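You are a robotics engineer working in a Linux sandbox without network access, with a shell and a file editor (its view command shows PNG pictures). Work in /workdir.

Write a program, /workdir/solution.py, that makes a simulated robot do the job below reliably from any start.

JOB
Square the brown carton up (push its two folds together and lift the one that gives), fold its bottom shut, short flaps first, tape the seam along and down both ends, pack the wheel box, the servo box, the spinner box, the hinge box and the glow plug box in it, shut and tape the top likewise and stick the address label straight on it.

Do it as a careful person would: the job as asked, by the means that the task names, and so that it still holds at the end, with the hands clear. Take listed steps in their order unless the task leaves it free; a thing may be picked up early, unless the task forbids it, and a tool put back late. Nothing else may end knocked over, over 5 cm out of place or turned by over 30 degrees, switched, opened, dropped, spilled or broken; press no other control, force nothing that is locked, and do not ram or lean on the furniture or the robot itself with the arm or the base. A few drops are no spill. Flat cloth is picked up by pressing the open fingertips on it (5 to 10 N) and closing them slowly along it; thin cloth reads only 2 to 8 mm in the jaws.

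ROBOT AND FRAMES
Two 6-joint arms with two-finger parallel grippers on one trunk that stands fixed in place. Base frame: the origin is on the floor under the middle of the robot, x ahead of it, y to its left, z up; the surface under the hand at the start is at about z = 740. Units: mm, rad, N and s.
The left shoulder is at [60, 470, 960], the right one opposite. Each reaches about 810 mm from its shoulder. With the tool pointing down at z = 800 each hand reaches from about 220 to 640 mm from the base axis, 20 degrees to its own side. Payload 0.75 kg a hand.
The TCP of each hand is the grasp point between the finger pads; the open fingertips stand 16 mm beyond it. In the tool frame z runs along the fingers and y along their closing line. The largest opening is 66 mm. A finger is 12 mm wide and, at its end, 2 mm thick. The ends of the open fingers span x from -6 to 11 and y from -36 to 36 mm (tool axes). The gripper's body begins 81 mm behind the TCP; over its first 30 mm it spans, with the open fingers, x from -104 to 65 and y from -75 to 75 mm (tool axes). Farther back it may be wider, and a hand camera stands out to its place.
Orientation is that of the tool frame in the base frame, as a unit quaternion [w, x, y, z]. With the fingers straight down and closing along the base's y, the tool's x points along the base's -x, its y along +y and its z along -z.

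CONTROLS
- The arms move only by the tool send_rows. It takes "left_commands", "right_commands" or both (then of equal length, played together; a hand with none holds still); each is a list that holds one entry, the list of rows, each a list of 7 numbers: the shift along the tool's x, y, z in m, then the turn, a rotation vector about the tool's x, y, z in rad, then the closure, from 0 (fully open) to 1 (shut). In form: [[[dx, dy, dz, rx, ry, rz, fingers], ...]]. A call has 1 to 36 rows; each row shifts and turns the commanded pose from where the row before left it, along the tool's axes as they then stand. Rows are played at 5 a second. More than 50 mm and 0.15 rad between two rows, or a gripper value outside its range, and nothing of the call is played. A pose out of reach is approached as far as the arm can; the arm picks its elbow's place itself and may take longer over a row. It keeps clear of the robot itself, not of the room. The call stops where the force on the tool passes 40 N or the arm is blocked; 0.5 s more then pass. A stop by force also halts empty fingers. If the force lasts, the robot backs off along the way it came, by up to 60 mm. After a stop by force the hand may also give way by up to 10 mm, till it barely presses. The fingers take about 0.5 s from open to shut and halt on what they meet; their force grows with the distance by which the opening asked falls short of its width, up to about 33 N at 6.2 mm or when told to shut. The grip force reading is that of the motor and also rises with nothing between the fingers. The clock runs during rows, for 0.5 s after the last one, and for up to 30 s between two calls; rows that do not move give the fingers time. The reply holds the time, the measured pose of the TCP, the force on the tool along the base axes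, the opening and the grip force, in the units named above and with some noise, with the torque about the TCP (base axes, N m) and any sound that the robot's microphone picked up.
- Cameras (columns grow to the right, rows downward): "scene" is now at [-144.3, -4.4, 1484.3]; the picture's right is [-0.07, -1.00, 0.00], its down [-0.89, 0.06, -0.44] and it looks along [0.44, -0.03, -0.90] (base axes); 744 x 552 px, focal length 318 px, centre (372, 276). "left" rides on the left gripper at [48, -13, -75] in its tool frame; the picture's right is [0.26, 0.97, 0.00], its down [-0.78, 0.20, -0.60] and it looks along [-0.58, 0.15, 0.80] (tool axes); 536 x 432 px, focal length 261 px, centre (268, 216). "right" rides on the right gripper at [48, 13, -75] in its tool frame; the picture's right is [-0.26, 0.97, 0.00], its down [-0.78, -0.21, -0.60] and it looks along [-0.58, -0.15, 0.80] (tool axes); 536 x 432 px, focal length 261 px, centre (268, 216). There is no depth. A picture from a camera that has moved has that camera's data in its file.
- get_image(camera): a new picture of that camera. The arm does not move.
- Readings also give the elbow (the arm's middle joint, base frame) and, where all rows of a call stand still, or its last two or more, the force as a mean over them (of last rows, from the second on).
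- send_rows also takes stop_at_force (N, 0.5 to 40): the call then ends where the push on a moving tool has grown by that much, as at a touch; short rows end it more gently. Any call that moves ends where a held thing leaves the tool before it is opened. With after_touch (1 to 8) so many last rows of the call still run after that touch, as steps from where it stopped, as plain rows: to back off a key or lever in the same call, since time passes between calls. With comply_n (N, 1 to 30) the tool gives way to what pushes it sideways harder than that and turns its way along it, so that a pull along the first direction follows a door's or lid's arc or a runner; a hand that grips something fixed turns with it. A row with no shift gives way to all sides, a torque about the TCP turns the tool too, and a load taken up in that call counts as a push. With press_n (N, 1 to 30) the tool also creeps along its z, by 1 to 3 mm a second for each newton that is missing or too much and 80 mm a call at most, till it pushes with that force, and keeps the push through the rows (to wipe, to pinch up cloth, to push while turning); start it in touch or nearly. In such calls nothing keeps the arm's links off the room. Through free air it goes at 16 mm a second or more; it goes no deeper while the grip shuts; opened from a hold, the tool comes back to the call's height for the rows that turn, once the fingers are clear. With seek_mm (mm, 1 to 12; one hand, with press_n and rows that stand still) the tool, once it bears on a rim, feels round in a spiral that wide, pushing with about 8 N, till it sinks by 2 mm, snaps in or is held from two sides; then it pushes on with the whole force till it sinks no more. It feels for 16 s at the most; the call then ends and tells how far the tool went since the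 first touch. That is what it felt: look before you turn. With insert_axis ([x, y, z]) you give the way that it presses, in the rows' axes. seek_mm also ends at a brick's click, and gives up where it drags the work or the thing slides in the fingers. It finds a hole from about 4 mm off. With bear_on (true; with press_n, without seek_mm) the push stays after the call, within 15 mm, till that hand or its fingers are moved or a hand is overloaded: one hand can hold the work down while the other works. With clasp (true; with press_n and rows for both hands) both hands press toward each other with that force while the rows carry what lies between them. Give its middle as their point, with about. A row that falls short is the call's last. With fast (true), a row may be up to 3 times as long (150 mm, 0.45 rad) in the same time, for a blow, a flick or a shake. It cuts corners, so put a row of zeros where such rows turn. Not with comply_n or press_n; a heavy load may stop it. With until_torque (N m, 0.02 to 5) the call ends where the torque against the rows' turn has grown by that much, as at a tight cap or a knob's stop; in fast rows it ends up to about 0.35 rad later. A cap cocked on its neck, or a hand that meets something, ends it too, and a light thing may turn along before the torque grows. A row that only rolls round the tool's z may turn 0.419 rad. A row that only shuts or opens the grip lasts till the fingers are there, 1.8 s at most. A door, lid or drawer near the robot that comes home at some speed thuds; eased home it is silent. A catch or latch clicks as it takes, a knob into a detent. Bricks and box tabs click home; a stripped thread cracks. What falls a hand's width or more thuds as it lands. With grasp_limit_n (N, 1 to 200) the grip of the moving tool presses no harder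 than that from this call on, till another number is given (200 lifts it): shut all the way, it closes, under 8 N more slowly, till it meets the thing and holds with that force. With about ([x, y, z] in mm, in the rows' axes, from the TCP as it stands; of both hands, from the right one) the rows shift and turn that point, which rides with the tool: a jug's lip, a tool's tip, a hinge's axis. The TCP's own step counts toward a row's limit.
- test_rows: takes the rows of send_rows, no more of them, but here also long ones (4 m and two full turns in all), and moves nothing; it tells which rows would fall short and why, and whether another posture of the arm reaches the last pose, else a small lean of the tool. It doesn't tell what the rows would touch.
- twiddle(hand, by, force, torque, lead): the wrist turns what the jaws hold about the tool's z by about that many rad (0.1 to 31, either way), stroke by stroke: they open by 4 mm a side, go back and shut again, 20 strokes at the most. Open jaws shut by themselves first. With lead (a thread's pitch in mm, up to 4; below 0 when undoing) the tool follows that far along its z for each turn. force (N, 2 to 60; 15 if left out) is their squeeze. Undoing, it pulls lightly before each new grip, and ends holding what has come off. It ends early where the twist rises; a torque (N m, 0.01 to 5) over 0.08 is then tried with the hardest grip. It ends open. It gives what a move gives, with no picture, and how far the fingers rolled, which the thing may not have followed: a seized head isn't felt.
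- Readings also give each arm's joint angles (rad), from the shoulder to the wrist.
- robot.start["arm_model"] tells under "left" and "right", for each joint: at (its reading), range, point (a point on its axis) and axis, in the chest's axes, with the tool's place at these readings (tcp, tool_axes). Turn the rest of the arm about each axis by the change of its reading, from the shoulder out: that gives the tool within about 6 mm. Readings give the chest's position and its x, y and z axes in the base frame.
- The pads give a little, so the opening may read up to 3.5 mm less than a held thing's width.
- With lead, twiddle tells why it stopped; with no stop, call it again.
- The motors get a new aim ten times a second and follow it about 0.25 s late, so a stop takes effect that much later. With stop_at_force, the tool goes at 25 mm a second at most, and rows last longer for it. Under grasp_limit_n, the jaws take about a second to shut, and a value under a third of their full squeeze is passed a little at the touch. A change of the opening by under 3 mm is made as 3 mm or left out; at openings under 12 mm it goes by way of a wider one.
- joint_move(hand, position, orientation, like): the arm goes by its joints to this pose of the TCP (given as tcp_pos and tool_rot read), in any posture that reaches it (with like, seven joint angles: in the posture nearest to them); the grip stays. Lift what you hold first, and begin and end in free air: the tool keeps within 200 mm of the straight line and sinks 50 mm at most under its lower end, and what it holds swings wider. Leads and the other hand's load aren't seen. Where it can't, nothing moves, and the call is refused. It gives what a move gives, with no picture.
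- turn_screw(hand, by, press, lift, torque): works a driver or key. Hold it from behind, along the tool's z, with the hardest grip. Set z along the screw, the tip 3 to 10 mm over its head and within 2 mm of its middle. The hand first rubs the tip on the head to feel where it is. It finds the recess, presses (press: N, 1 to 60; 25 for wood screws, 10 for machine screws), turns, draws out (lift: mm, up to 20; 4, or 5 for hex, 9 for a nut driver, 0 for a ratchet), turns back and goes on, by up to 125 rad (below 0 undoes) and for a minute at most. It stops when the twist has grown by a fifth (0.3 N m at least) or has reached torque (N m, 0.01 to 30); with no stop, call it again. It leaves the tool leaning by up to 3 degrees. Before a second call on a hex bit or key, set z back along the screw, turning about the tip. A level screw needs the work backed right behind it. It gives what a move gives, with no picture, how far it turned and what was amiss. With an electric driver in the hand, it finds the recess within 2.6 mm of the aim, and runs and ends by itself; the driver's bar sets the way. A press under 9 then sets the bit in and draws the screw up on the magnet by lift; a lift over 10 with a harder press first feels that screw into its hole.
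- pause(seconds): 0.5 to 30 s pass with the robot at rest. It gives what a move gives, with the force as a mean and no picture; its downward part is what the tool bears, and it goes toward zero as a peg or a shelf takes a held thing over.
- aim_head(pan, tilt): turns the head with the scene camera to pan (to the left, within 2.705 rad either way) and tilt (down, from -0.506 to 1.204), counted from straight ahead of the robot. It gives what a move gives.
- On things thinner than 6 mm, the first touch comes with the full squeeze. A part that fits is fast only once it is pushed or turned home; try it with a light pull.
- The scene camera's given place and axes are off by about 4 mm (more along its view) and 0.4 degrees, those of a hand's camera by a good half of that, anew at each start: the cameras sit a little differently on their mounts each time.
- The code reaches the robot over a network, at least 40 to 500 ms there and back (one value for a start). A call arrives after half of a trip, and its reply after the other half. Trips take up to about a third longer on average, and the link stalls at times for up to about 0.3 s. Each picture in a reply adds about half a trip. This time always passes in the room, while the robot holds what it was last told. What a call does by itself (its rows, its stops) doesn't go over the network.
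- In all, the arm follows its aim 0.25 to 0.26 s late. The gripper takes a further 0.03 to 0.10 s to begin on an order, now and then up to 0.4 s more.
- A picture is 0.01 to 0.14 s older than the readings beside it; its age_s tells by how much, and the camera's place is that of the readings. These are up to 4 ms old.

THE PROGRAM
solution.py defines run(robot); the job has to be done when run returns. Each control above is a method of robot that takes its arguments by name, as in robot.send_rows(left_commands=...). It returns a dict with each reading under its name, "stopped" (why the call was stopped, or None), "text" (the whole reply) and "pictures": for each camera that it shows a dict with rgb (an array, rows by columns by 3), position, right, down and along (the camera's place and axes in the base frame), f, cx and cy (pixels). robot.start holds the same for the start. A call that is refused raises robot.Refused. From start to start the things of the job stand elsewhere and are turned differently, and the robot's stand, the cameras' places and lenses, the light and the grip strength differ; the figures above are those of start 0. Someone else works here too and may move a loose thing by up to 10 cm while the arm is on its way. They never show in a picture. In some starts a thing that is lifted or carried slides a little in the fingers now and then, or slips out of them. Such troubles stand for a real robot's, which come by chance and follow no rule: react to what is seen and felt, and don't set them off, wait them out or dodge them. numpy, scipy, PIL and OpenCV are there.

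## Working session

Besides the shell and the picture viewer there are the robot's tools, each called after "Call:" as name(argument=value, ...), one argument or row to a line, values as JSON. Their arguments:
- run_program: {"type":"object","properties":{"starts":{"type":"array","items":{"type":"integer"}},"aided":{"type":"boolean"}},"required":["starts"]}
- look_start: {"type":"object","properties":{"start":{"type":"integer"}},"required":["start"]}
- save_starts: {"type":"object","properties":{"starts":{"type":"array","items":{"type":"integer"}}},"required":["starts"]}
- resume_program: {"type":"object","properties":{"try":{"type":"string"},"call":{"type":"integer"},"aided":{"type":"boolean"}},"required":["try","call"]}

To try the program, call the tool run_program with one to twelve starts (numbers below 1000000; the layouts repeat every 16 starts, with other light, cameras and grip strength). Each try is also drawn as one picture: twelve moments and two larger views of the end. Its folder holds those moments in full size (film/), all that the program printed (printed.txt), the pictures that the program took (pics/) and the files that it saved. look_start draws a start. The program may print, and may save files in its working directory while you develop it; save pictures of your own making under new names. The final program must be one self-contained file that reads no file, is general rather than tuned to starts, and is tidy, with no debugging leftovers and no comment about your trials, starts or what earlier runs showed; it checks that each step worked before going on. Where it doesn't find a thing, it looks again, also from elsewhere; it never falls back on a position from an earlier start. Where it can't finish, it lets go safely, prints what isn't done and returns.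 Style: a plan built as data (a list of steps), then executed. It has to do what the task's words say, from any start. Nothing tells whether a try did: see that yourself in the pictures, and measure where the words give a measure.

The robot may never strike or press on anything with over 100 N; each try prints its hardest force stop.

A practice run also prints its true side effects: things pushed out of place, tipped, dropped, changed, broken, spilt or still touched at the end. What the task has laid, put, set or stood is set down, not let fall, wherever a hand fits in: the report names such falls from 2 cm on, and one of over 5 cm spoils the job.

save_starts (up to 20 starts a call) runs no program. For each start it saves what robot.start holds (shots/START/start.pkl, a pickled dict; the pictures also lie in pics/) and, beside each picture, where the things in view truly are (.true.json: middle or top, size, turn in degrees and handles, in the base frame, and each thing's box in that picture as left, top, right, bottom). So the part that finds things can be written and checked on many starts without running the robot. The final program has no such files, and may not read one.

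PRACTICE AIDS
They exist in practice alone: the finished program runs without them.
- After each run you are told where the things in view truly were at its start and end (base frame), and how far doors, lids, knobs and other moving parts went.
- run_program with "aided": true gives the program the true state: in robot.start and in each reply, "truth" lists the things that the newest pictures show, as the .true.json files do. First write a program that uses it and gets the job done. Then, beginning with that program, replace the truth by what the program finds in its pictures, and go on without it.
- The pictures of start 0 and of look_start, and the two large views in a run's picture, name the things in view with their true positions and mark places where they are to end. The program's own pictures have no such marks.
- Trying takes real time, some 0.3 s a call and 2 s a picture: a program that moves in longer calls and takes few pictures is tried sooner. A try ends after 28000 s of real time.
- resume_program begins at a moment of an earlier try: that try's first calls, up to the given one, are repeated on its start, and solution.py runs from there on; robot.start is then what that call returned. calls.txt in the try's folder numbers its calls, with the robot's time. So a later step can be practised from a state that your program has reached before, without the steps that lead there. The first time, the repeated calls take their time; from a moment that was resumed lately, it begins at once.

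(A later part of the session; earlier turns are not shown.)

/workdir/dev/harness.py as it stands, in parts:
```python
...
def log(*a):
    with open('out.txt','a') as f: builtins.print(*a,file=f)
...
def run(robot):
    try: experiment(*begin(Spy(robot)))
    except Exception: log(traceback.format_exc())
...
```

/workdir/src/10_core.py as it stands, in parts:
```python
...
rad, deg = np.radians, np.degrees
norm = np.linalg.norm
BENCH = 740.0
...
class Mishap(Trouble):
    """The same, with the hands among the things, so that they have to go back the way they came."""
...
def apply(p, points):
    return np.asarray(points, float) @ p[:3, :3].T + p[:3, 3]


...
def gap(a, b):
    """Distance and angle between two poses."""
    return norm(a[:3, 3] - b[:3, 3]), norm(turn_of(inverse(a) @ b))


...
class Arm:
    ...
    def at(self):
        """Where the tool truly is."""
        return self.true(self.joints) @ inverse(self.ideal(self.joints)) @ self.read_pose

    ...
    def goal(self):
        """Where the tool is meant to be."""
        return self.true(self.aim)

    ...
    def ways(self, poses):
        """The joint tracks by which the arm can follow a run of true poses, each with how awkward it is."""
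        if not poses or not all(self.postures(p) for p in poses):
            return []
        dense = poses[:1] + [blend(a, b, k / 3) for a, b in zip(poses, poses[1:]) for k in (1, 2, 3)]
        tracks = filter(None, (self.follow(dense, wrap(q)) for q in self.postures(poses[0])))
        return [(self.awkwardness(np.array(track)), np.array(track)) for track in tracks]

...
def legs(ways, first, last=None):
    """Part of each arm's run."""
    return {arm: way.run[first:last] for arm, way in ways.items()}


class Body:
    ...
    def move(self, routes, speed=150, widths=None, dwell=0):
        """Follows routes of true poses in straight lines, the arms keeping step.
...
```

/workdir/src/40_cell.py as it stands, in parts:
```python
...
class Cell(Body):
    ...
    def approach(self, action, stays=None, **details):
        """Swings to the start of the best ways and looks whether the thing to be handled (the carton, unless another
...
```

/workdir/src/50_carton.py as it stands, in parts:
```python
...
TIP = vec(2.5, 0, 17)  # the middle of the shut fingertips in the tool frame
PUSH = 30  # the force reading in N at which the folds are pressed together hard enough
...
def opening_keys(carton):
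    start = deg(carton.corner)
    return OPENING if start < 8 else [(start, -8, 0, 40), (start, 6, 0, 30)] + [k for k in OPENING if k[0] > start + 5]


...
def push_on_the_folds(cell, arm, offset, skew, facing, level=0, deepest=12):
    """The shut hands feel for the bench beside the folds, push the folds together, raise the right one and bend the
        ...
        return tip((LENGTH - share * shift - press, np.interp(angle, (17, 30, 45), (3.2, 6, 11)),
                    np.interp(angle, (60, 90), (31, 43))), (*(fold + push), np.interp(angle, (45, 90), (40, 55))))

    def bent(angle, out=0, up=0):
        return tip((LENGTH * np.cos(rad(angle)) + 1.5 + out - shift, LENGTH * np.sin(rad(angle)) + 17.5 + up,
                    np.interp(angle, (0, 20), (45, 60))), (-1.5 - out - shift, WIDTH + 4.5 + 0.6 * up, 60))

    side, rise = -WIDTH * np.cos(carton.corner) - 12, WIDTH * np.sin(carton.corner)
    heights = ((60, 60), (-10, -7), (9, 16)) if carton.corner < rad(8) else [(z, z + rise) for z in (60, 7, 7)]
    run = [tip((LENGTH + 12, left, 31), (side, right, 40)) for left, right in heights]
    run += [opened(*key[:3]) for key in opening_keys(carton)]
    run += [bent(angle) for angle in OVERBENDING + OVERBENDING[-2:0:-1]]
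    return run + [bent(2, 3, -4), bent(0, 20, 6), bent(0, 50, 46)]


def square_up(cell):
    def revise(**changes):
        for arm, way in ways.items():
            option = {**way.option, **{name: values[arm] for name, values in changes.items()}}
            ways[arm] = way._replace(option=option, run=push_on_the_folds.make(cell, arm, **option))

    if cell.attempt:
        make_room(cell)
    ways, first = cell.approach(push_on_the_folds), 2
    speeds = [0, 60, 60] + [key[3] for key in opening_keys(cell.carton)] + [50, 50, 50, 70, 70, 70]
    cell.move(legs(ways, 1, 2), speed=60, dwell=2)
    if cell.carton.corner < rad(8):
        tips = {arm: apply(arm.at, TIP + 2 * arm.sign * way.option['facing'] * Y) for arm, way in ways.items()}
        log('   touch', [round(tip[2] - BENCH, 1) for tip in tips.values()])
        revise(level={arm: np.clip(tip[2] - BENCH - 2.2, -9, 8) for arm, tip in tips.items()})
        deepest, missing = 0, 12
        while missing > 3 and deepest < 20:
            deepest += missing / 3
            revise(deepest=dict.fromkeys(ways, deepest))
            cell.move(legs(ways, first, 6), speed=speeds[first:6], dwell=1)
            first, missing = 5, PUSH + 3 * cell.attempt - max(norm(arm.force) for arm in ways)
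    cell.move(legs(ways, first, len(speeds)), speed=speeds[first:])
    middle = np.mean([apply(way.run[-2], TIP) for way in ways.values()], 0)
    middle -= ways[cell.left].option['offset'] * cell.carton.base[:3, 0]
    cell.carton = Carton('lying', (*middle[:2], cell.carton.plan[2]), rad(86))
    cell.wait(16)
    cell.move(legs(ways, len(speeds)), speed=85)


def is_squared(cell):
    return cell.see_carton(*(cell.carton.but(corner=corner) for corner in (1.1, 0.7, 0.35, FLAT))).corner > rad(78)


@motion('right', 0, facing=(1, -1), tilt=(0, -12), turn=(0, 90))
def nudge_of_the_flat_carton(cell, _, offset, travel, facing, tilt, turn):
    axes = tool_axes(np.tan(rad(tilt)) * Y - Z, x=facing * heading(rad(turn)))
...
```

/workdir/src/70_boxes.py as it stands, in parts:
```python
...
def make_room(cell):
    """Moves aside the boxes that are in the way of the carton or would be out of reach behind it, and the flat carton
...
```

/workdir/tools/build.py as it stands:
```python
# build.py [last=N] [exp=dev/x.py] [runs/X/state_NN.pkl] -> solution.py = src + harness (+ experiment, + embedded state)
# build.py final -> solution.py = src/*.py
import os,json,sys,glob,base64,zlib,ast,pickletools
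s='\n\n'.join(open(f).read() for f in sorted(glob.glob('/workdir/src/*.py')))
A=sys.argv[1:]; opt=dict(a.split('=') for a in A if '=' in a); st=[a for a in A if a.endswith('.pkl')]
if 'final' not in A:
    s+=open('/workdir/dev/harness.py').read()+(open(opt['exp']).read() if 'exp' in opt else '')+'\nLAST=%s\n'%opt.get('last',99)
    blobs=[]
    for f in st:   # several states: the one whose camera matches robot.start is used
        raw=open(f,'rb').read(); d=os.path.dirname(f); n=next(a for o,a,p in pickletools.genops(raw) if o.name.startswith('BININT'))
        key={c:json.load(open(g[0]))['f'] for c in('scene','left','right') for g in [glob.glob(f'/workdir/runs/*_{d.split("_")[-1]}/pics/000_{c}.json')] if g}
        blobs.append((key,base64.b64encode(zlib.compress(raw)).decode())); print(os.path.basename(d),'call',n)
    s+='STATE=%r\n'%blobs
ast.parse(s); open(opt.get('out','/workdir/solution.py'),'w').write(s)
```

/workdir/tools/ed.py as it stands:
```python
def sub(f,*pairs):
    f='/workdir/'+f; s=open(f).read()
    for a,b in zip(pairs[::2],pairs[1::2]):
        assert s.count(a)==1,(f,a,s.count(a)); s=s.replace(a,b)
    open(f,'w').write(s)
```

Call:
resume_program(
  try="093_start78",
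  call=93,
)

```text
start 78: the program ran to its end; ended at 205 s after 50 calls; force stops 1, the hardest at 40 N; side effects: none; picture: runs/094_start78/film.png
truly, at the start (base frame, mm): brown carton middle [450.0, 113.0, 742.0], turned -76.0 degrees; wheel box middle [656.0, 260.0, 753.0], turned -4.0 degrees; brown carton inside top [406.0, 102.0, 818.0], turned -76.0 degrees; servo box middle [417.0, 490.0, 755.0], turned -84.0 degrees; spinner box middle [635.0, 359.0, 760.0], turned -164.0 degrees; hinge box middle [528.0, 392.0, 750.0], turned 118.0 degrees; glow plug box middle [485.0, 292.0, 751.0], turned -8.0 degrees; address label middle [654.0, -303.0, 815.0], turned -93.0 degrees; brown carton back bottom flap middle [400.0, -54.0, 751.0], turned to 0.0 degrees (shut 90.0, open 0.0); brown carton front bottom flap middle [364.0, 92.0, 742.0], turned to 0.0 degrees (shut 90.0, open 0.0); brown carton left bottom flap middle [359.0, 127.0, 748.0], turned to 0.0 degrees (shut 90.0, open 0.0); brown carton back wall middle [486.0, -32.0, 751.0], turned to 178.0 degrees (shut 90.0, open 0.0); brown carton left wall middle [441.0, 147.0, 748.0], turned to 2.0 degrees (shut 90.0, open 0.0); brown carton back top flap middle [572.0, -10.0, 751.0], turned to 0.0 degrees (shut 90.0, open 0.0); brown carton left top flap middle [523.0, 168.0, 748.0], turned to 0.0 degrees (shut 90.0, open 0.0); brown carton front top flap middle [536.0, 135.0, 742.0], turned to 0.0 degrees (shut 90.0, open 0.0)
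truly, at the end (base frame, mm): brown carton middle [493.0, -19.0, 742.0], turned -75.0 degrees; wheel box middle [656.0, 260.0, 753.0], turned -4.0 degrees; servo box middle [417.0, 490.0, 755.0], turned -84.0 degrees; spinner box middle [635.0, 359.0, 760.0], turned -164.0 degrees; hinge box middle [528.0, 392.0, 750.0], turned 118.0 degrees; glow plug box middle [485.0, 292.0, 751.0], turned -8.0 degrees; address label middle [654.0, -303.0, 815.0], turned -93.0 degrees; brown carton left wall middle [467.0, 81.0, 818.0], turned to 83.9 degrees (shut 90.0, open 0.0); brown carton left bottom flap middle [385.0, 59.0, 818.0], turned to 0.0 degrees (shut 90.0, open 0.0); brown carton right wall middle [524.0, -135.0, 818.0], turned to 83.9 degrees (shut 90.0, open 0.0); brown carton right bottom flap middle [442.0, -157.0, 818.0], turned to 0.1 degrees (shut 90.0, open 0.0); brown carton left top flap middle [549.0, 103.0, 818.0], turned to 0.0 degrees (shut 90.0, open 0.0); brown carton back wall middle [497.0, -35.0, 895.0], turned to 96.1 degrees (shut 90.0, open 0.0); brown carton back bottom flap middle [412.0, -57.0, 895.0], turned to 0.1 degrees (shut 90.0, open 0.0); brown carton front bottom flap middle [408.0, -42.0, 742.0], turned to 0.6 degrees (shut 90.0, open 0.0); brown carton back top flap middle [583.0, -12.0, 895.0], turned to -0.1 degrees (shut 90.0, open 0.0)
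truly, parts that move: brown carton back bottom flap turns from 90 (shut) to 0 (open) degrees: 0 at the start, 0 to 0.1 on the way, 0.1 at the end; brown carton front bottom flap turns from 90 (shut) to 0 (open) degrees: 0 at the start, -0.1 to 0.6 on the way, 0.6 at the end; brown carton left bottom flap turns from 90 (shut) to 0 (open) degrees: 0 at the start, 0 to 0 on the way, 0 at the end; brown carton back wall turns from 90 (shut) to 0 (open) degrees: 178 at the start, 45 to 178 on the way, 96.1 at the end; brown carton left wall turns from 90 (shut) to 0 (open) degrees: 2 at the start, 2 to 135 on the way, 83.9 at the end; brown carton back top flap turns from 90 (shut) to 0 (open) degrees: 0 at the start, -0.1 to 0.1 on the way, -0.1 at the end; brown carton left top flap turns from 90 (shut) to 0 (open) degrees: 0 at the start, 0 to 0 on the way, 0 at the end; brown carton front top flap turns from 90 (shut) to 0 (open) degrees: 0 at the start, -0.1 to 0.2 on the way, 0.2 at the end
```

```bash
cd /workdir; M=1 W=230 tools/brief 94 78 3 3 | sed 's/w0.0 g[0-9]*//g' | cut -c1-150
```

```text
== 3 square the carton up (call 93, 0s, cpu 0)
 way push_on_the_folds l {facing: 1, skew: 0, offset: 0} cost 6.5 slack 0.54 q5 0.46 q3 1.72 {}
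 way push_on_the_folds r {facing: 1, skew: 0, offset: 0} cost 4.2 slack 0.25 q5 1.02 q3 1.18 {}
 m 94 117s l[572 347 989] e[-1.5 1.5 0.8] 0.3 F[0 1 1] 
 m 96 122s r[671 -329 1091] e[-1.1 -1.1 -1.9] 0.3 F[-7 -2 1] 
 m 98 126s l[417 235 816] e[-0.1 1.3 -1.8] 0.3 F[1 0 2]  r[517 -163 814] e[0.6 -0.6 -2.4] 0.4 F[-10 -4 2] 
 m 100 129s l[417 235 746] e[2.3 -0.8 4.3] 0.7 F[-15 12 19]  r[517 -163 747] e[0.4 -0.2 5.1] 0.6 F[-17 -10 12] 
 touch [np.float64(-5.7), np.float64(-1.9)]
 m 101 131s l[421 219 751] e[0.3 5.3 -0.4] 0.1 F[-11 10 10]  r[513 -148 761] e[2.4 -6.1 -3.6] 0.3 F[-9 -8 3] 
 m 102 132s l[422 215 751] e[2.7 8.4 -0.4] 0.5 F[-10 13 10]  r[512 -144 761] e[6.6 -10.7 -3.5] 0.9 F[-8 -12 4] 
 m 103 133s l[423 212 751] e[4.1 11.2 -0.6] 0.7 F[-12 19 13]  r[511 -140 761] e[8.8 -14.7 -3.6] 1.2 F[-5 -14 6] 
 m 104 134s l[423 211 751] e[5 11.7 -0.8] 0.9 F[-13 20 17]  r[511 -139 761] e[10.2 -16.8 -3.6] 1.3 F[-6 -16 6] 
 m 105 134s l[423 211 751] e[5.3 11.5 -0.8] 0.9 F[-13 20 15]  r[511 -139 761] e[10.5 -16.9 -3.5] 1.4 F[-6 -16 6] 
 m 106 135s l[423 211 751] e[5.4 11.4 -0.8] 0.8 F[-12 20 15]  r[511 -139 761] e[10.5 -16.8 -3.4] 1.5 F[-5 -16 6] 
 m 107 137s l[423 211 751] e[6.3 10.3 -0.7] 0.8 F[-10 17 13]  r[509 -133 798] e[10.9 -22.8 -9.2] 2.1 F[6 -10 -4] 
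 m 108 137s l[423 211 751] e[6.4 10.2 -0.7] 0.8 F[-9 18 14]  r[509 -133 798] e[10.6 -22.9 -9] 2.1 F[6 -10 -3] 
 m 109 138s l[423 215 753] e[4.3 7.9 -2.3] 0.8 F[4 7 -3]  r[508 -129 815] e[12 -21.4 -6.6] 1.9 F[1 -11 -3] 
 m 110 139s l[422 219 755] e[2.5 8 -4.8] 0.9 F[4 6 -5]  r[506 -121 839] e[12.9 -20.5 -3.2] 2.0 F[2 -12 -2] 
 m 111 140s l[421 220 759] e[1.3 10.2 -8.1] 1.4 F[3 9 -8]  r[503 -106 859] e[15.7 -24.5 -0.7] 2.3 F[2 -13 0] 
 TEXT 112 [stopped in row 3 (left hand): the force on the tool passed its limit at 40 N (the readings are from after the stop); the commanded pose is 
 TROUBLE a move was cut short: stopped in row 3 (left hand): the force on the tool passed its limit at 40 N (the readings are from after the stop); th
 m 112 142s l[431 179 759] e[-2.9 43.7 -8.1] 1.8 F[0 -1 4]  r[506 -121 882] e[13.2 -15.5 -8.2] 4.2 F[-8 -4 1] 
 m 116 154s l[417 235 816] e[2.6 0.8 -0.3] 0.2 F[-1 1 -4]  r[517 -163 814] e[0.5 -0.9 -5.1] 0.7 F[8 2 -4] 
 carton lying [487 4] az 15 corner 2 [-0 -0 0 -0] sup 0.92
 CHECK FAILED square the carton up
 way push_on_the_folds l {facing: 1, skew: 0, offset: -34} cost 5.1 slack 0.52 q5 0.39 q3 1.67 {}
 way push_on_the_folds r {facing: 1, skew: 0, offset: -34} cost 2.1 slack 0.31 q5 1.01 q3 1.35 {}
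 way push_on_the_folds l {facing: 1, skew: 0, offset: -34} cost 5.1 slack 0.52 q5 0.39 q3 1.67 {}
 way push_on_the_folds r {facing: 1, skew: 0, offset: -34} cost 2.1 slack 0.31 q5 1.01 q3 1.35 {}
 m 118 159s l[399 192 816] e[-0.1 2.7 0.5] 0.2 F[1 1 2]  r[505 -205 814] e[-0 -1.2 -3.5] 0.2 F[3 1 1] 
 m 120 162s l[399 192 746] e[2.7 -1.7 4.8] 0.8 F[-10 8 14]  r[505 -205 747] e[-0.9 -1.9 5.4] 0.4 F[-14 -6 13] 
 touch [np.float64(-5.1), np.float64(-1.6)]
 m 121 164s l[403 176 751] e[1.3 3.6 -0.8] 0.4 F[-9 12 9]  r[501 -189 761] e[2.4 -7.7 -1.6] 0.5 F[-6 -10 6] 
 m 122 165s l[405 171 751] e[3.4 7.3 -1.1] 0.7 F[-13 19 13]  r[500 -184 761] e[5.7 -14.1 -1.8] 1.1 F[-6 -14 7] 
 m 123 166s l[405 169 751] e[3.5 8.8 -0.9] 0.8 F[-12 19 12]  r[499 -182 761] e[7.7 -16.4 -1.4] 1.4 F[-3 -14 7] 
 m 124 167s l[406 167 751] e[5.6 10.1 -0.9] 0.9 F[-15 24 16]  r[499 -180 761] e[10.9 -20 -1.4] 1.8 F[-6 -18 6] 
 m 125 168s l[406 167 751] e[6.1 9.5 -0.7] 0.9 F[-13 22 15]  r[499 -180 761] e[11.2 -20.1 -1.4] 1.8 F[-6 -18 5] 
 m 126 168s l[406 167 751] e[6.2 9.5 -0.8] 0.9 F[-12 23 16]  r[499 -180 761] e[11.1 -20 -1.4] 1.9 F[-5 -17 6] 
 m 127 170s l[406 167 751] e[6.8 8.7 -0.7] 0.7 F[-11 21 13]  r[497 -173 798] e[12.9 -24.9 -5.3] 2.5 F[13 -10 -3] 
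 m 128 171s l[406 167 751] e[7 8.7 -0.7] 0.7 F[-11 19 13]  r[497 -173 798] e[12.1 -23.6 -5] 2.4 F[13 -10 0] 
 m 129 172s l[405 171 753] e[4.2 6 -2.2] 0.7 F[5 4 -2]  r[496 -171 816] e[8.1 -17.7 -6.3] 1.7 F[6 -8 -4] 
 m 130 172s l[404 175 756] e[0.4 4.9 -5.3] 0.7 F[5 2 -4]  r[494 -162 839] e[6.1 -10.8 -3.9] 1.2 F[1 -7 -2] 
 m 131 173s l[403 177 759] e[-1.1 4.3 -6.2] 0.8 F[4 0 -8]  r[490 -148 859] e[5.1 -7 -1.4] 1.0 F[0 -5 -3] 
 m 132 175s l[414 136 759] e[-1.6 3.9 -5.8] 0.7 F[-6 9 1]  r[494 -163 882] e[4 -4.3 1.3] 0.8 F[10 0 1] 
 m 133 176s l[428 84 758] e[-1.2 3.5 -6.3] 0.7 F[-4 7 2]  r[499 -182 896] e[1.3 -1.4 3.6] 0.8 F[8 0 0] 
 m 134 177s l[430 75 757] e[-0.2 3.8 -6.3] 1.0 F[2 2 1]  r[492 -156 900] e[2.1 -0.4 3.5] 0.9 F[0 -4 7] 
 m 135 178s l[429 79 764] e[-2.6 1.2 -7.8] 0.8 F[6 -4 -6]  r[493 -160 901] e[1 0.1 1.2] 0.8 F[2 0 4] 
 m 136 179s l[430 77 800] e[-0.2 2.4 -6.3] 0.9 F[5 -4 -6]  r[493 -160 901] e[0.9 -0.4 0.9] 0.4 F[2 0 4] 
 m 137 181s l[432 69 836] e[-0.5 1.2 -5.5] 0.6 F[5 -4 -5]  r[493 -160 901] e[0.7 -0.5 0.9] 0.5 F[1 -1 5] 
 m 138 182s l[436 53 870] e[2.1 0.6 -5.5] 0.6 F[0 3 -5]  r[493 -160 901] e[0.6 -0.6 0.6] 0.5 F[0 -1 4] 
 m 139 183s l[442 32 902] e[0.7 1.2 -4] 0.6 F[-1 1 -5]  r[493 -160 901] e[0.4 -1 -0.1] 0.4 F[0 -1 3] 
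 m 140 184s l[446 17 919] e[1 2.9 -6.7] 0.6 F[-1 4 -3]  r[493 -160 901] e[0.5 -1.5 -0.5] 0.4 F[1 -2 2] 
 m 142 205s l[417 127 810] e[0.7 0.1 -2.3] 0.3 F[3 -3 -5]  r[506 -208 929] e[-2.4 -2 -2.2] 0.5 F[0 0 -4] 
 carton lying [500 -31] az 15 corner 86 [-0 1 -0 -0] sup 0.90
END 143 205s
```

```bash
cd /workdir; cat > /tmp/e.py <<'EOF'
exec(open('/workdir/tools/ed.py').read())
s=open('/workdir/src/50_carton.py').read()
a=s.index("def square_up(cell):"); b=s.index("    middle = np.mean([apply(way.run[-2]")
s=s[:a]+'''def square_up(cell):
    """The carton gives only if it is pushed firmly and at the height of its creases, to a millimetre or two."""
    def revise(arm, **changes):
        option = {**ways[arm].option, **changes}
        ways[arm] = ways[arm]._replace(option=option, run=push_on_the_folds.make(cell, arm, **option))

    def play(first, last, dwell=0):
        cell.move(legs(ways, first, last), speeds[first:last], dwell=dwell)
        return last

    if cell.attempt:
        make_room(cell)
    (left, right), ways = cell.arms, cell.approach(push_on_the_folds)
    speeds = [60] * 4 + [key[3] for key in opening_keys(cell.carton)] + [50, 50, 50, 70, 70, 70]
    done = play(1, 2, dwell=2)
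    if cell.carton.corner < rad(8):
        for arm in cell.arms:
            corner = apply(arm.at, TIP + 2 * arm.sign * ways[arm].option['facing'] * Y)
            log('   touch', corner[2] - BENCH)
            revise(arm, level=np.clip(corner[2] - BENCH - 2.2, -10, 8))
        done = play(done, 4, dwell=1)
        revise(right, level=ways[right].option['level'] + right.goal[2, 3] - right.at[2, 3] - 1)
        deepest, missing = 0, 12
        while missing > 3 and deepest < 20:
            deepest += missing / 3
            for arm in cell.arms:
                revise(arm, deepest=deepest)
            done = play(done, 7, dwell=1) - 1
            missing = PUSH + 3 * bool(cell.attempt) - max(norm(left.force), norm(right.force))
        done = play(done, 13)
        log('   excess', gap(left.at, right.at)[0] - gap(left.goal, right.goal)[0])
        if gap(left.at, right.at)[0] > gap(left.goal, right.goal)[0] + 26:
            raise Mishap('the carton does not give')
    play(done, len(speeds))
'''+s[b:]
s=s.replace("ways[cell.left].option['offset']","ways[left].option['offset']")
open('/workdir/src/50_carton.py','w').write(s)
sub('src/50_carton.py', "    heights = ((60, 60), (-10, -7), (9, 16)) if carton.corner < rad(8) else [(z, z + rise) for z in (60, 7, 7)]\n",
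"    heights = ([(60, 60), (-10, -7), (12, 34), (9, 18)] if carton.corner < rad(8) else\n               [(z, z + rise) for z in (60, 7, 7, 7)])\n")
EOF
python3 /tmp/e.py; python3 tools/build.py last=4 runs/093_start78/state_03.pkl
```

```text
093_start78 call 93
```

Call:
resume_program(
  try="093_start78",
  call=93,
)

```text
start 78: the program ran to its end; ended at 194 s after 31 calls; force stops 0; side effects: none; picture: runs/095_start78/film.png
truly, at the start (base frame, mm): brown carton middle [450.0, 113.0, 742.0], turned -76.0 degrees; wheel box middle [656.0, 260.0, 753.0], turned -4.0 degrees; brown carton inside top [406.0, 102.0, 818.0], turned -76.0 degrees; servo box middle [417.0, 490.0, 755.0], turned -84.0 degrees; spinner box middle [635.0, 359.0, 760.0], turned -164.0 degrees; hinge box middle [528.0, 392.0, 750.0], turned 118.0 degrees; glow plug box middle [485.0, 292.0, 751.0], turned -8.0 degrees; address label middle [654.0, -303.0, 815.0], turned -93.0 degrees; brown carton back bottom flap middle [400.0, -54.0, 751.0], turned to 0.0 degrees (shut 90.0, open 0.0); brown carton front bottom flap middle [364.0, 92.0, 742.0], turned to 0.0 degrees (shut 90.0, open 0.0); brown carton left bottom flap middle [359.0, 127.0, 748.0], turned to 0.0 degrees (shut 90.0, open 0.0); brown carton back wall middle [486.0, -32.0, 751.0], turned to 178.0 degrees (shut 90.0, open 0.0); brown carton left wall middle [441.0, 147.0, 748.0], turned to 2.0 degrees (shut 90.0, open 0.0); brown carton back top flap middle [572.0, -10.0, 751.0], turned to 0.0 degrees (shut 90.0, open 0.0); brown carton left top flap middle [523.0, 168.0, 748.0], turned to 0.0 degrees (shut 90.0, open 0.0); brown carton front top flap middle [536.0, 135.0, 742.0],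 turned to 0.0 degrees (shut 90.0, open 0.0)
truly, at the end (base frame, mm): brown carton middle [477.0, 13.0, 742.0], turned -77.0 degrees; wheel box middle [656.0, 260.0, 753.0], turned -4.0 degrees; servo box middle [417.0, 490.0, 755.0], turned -84.0 degrees; spinner box middle [635.0, 359.0, 760.0], turned -164.0 degrees; hinge box middle [528.0, 392.0, 750.0], turned 118.0 degrees; glow plug box middle [485.0, 292.0, 751.0], turned -8.0 degrees; address label middle [654.0, -303.0, 815.0], turned -93.0 degrees; brown carton left wall middle [453.0, 117.0, 819.0], turned to 85.4 degrees (shut 90.0, open 0.0); brown carton left bottom flap middle [370.0, 97.0, 819.0], turned to 0.0 degrees (shut 90.0, open 0.0); brown carton left top flap middle [536.0, 136.0, 819.0], turned to 0.0 degrees (shut 90.0, open 0.0); brown carton right wall middle [504.0, -101.0, 818.0], turned to 85.4 degrees (shut 90.0, open 0.0); brown carton right bottom flap middle [421.0, -120.0, 818.0], turned to 0.1 degrees (shut 90.0, open 0.0); brown carton right top flap middle [586.0, -82.0, 818.0], turned to -0.0 degrees (shut 90.0, open 0.0); brown carton back wall middle [480.0, 2.0, 895.0], turned to 94.6 degrees (shut 90.0, open 0.0); brown carton back bottom flap middle [393.0, -18.0, 895.0], turned to 0.0 degrees (shut 90.0, open 0.0); brown carton front bottom flap middle [390.0, -7.0, 742.0], turned to 0.3 degrees (shut 90.0, open 0.0)
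truly, parts that move: brown carton back bottom flap turns from 90 (shut) to 0 (open) degrees: 0 at the start, 0 to 0 on the way, 0 at the end; brown carton front bottom flap turns from 90 (shut) to 0 (open) degrees: 0 at the start, 0 to 0.3 on the way, 0.3 at the end; brown carton left bottom flap turns from 90 (shut) to 0 (open) degrees: 0 at the start, 0 to 0 on the way, 0 at the end; brown carton back wall turns from 90 (shut) to 0 (open) degrees: 178 at the start, 45.5 to 178 on the way, 94.6 at the end; brown carton left wall turns from 90 (shut) to 0 (open) degrees: 2 at the start, 2 to 134.5 on the way, 85.4 at the end; brown carton back top flap turns from 90 (shut) to 0 (open) degrees: 0 at the start, 0 to 0 on the way, 0 at the end; brown carton left top flap turns from 90 (shut) to 0 (open) degrees: 0 at the start, 0 to 0 on the way, 0 at the end; brown carton front top flap turns from 90 (shut) to 0 (open) degrees: 0 at the start, 0 to 0.2 on the way, 0.2 at the end
```

```bash
cd /workdir; M=1 W=230 tools/brief 95 78 3 3 | sed 's/w0.0 g[0-9]*//g' | cut -c1-150
```

```text
== 3 square the carton up (call 93, 0s, cpu 0)
 way push_on_the_folds l {facing: 1, skew: 0, offset: 0} cost 6.5 slack 0.54 q5 0.46 q3 1.72 {}
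 way push_on_the_folds r {facing: 1, skew: 0, offset: 0} cost 4.2 slack 0.25 q5 1.02 q3 1.18 {}
 m 94 118s l[572 347 989] e[-1.9 0.6 -0.7] 0.3 F[0 0 2] 
 m 96 123s r[671 -329 1091] e[-1.3 0.5 -1.8] 0.4 F[-8 -2 0] 
 m 98 127s l[417 235 816] e[-0.1 1.3 -1.8] 0.4 F[1 0 2]  r[517 -163 814] e[0.7 -0.6 -1.9] 0.4 F[-10 -4 2] 
 m 100 129s l[417 235 746] e[2.7 -0.9 4.4] 1.0 F[-15 12 19]  r[517 -163 747] e[-0.2 0 5.1] 0.5 F[-13 -8 10] 
 touch -5.557350495956143
 touch -1.9060733966418866
 m 101 131s l[417 235 757] e[-0.1 -0.6 -0.7] 0.3 F[0 0 2]  r[517 -163 768] e[0.2 0.1 -0.1] 0.4 F[-6 -3 3] 
 m 102 133s l[421 219 751] e[2.5 4.6 -0.5] 0.4 F[-7 9 5]  r[513 -148 760] e[2.8 -6.8 -2] 0.7 F[-8 -9 4] 
 m 103 134s l[423 214 751] e[2.9 9.3 -0.7] 0.8 F[-10 17 11]  r[512 -142 760] e[6.4 -13 -2.3] 1.3 F[-7 -13 5] 
 m 104 135s l[423 211 751] e[4.1 10.2 -0.5] 0.9 F[-12 19 13]  r[511 -140 760] e[9.5 -16.3 -2.1] 1.8 F[-8 -15 6] 
 m 105 136s l[424 210 751] e[4.5 11.2 -0.8] 0.9 F[-12 20 14]  r[511 -138 760] e[10.8 -18.1 -2.4] 1.9 F[-7 -17 6] 
 m 106 139s l[421 220 759] e[0.1 11 -8.5] 1.5 F[3 7 -6]  r[503 -106 858] e[16.1 -23.8 -2.2] 2.5 F[2 -15 0] 
 excess 37.976206272438276
 TROUBLE the carton does not give
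 m 110 152s l[417 235 816] e[1.1 0.2 -0.9] 0.1 F[-2 1 -4]  r[517 -163 814] e[-0.8 -2.4 -5.9] 0.5 F[7 2 -4] 
 carton lying [470 36] az 14 corner 3 [-1 0 -0 -0] sup 0.94
 CHECK FAILED square the carton up
 way push_on_the_folds l {facing: 1, skew: 0, offset: 0} cost 4.7 slack 0.54 q5 0.46 q3 1.71 {}
 way push_on_the_folds r {facing: 1, skew: 0, offset: 0} cost 2.0 slack 0.26 q5 1.01 q3 1.19 {}
 way push_on_the_folds l {facing: 1, skew: 0, offset: 0} cost 4.7 slack 0.54 q5 0.46 q3 1.71 {}
 way push_on_the_folds r {facing: 1, skew: 0, offset: 0} cost 2.0 slack 0.26 q5 1.01 q3 1.19 {}
 m 112 155s l[419 234 816] e[2.1 0.3 0.1] 0.0 F[-5 2 1]  r[516 -165 814] e[-0 -0.4 -4.4] 0.6 F[11 5 -4] 
 m 114 158s l[419 234 746] e[1.6 -1.4 4.2] 1.0 F[-11 9 17]  r[516 -165 747] e[-0.2 -1.1 5.2] 0.3 F[-18 -11 15] 
 touch -5.681219491539082
 touch -1.7792612641352434
 m 115 160s l[419 234 757] e[-0.2 1.3 -1.1] 0.2 F[0 1 3]  r[516 -165 768] e[-0.2 -1.9 -1.3] 0.3 F[-7 -3 3] 
 m 116 161s l[423 218 751] e[1.1 5.2 -0.5] 0.4 F[-7 9 4]  r[512 -150 761] e[3.6 -5.8 -3.1] 0.5 F[-8 -8 4] 
 m 117 162s l[425 211 751] e[2.7 10.7 -0.5] 0.8 F[-10 16 10]  r[510 -143 761] e[9 -13.2 -3.7] 1.3 F[-7 -14 6] 
 m 118 163s l[426 208 751] e[3.7 13.6 -0.5] 1.1 F[-12 18 12]  r[509 -139 761] e[11.6 -17.5 -3.7] 1.8 F[-7 -17 5] 
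 m 119 164s l[426 205 751] e[3.9 15.6 -0.5] 1.3 F[-14 22 14]  r[509 -137 761] e[13.2 -20 -3.8] 2.0 F[-6 -17 6] 
 m 120 168s l[423 219 759] e[0 4.1 -4.7] 0.7 F[3 1 -8]  r[502 -108 859] e[5.3 -9.6 -3.9] 0.9 F[0 -5 -2] 
 excess 14.171151641055133
 m 121 174s l[462 58 918] e[0.5 2.6 -3.3] 0.4 F[0 2 -4]  r[505 -120 901] e[1.4 -3.8 -1] 0.4 F[2 -1 3] 
 m 123 194s l[435 169 809] e[1.6 -0.9 0.1] 0.2 F[6 -4 -4]  r[517 -169 929] e[0.1 0.7 -6.2] 0.6 F[-1 0 -4] 
 carton lying [482 3] az 12 corner 87 [0 2 -0 0] sup 0.80
END 124 194s
```

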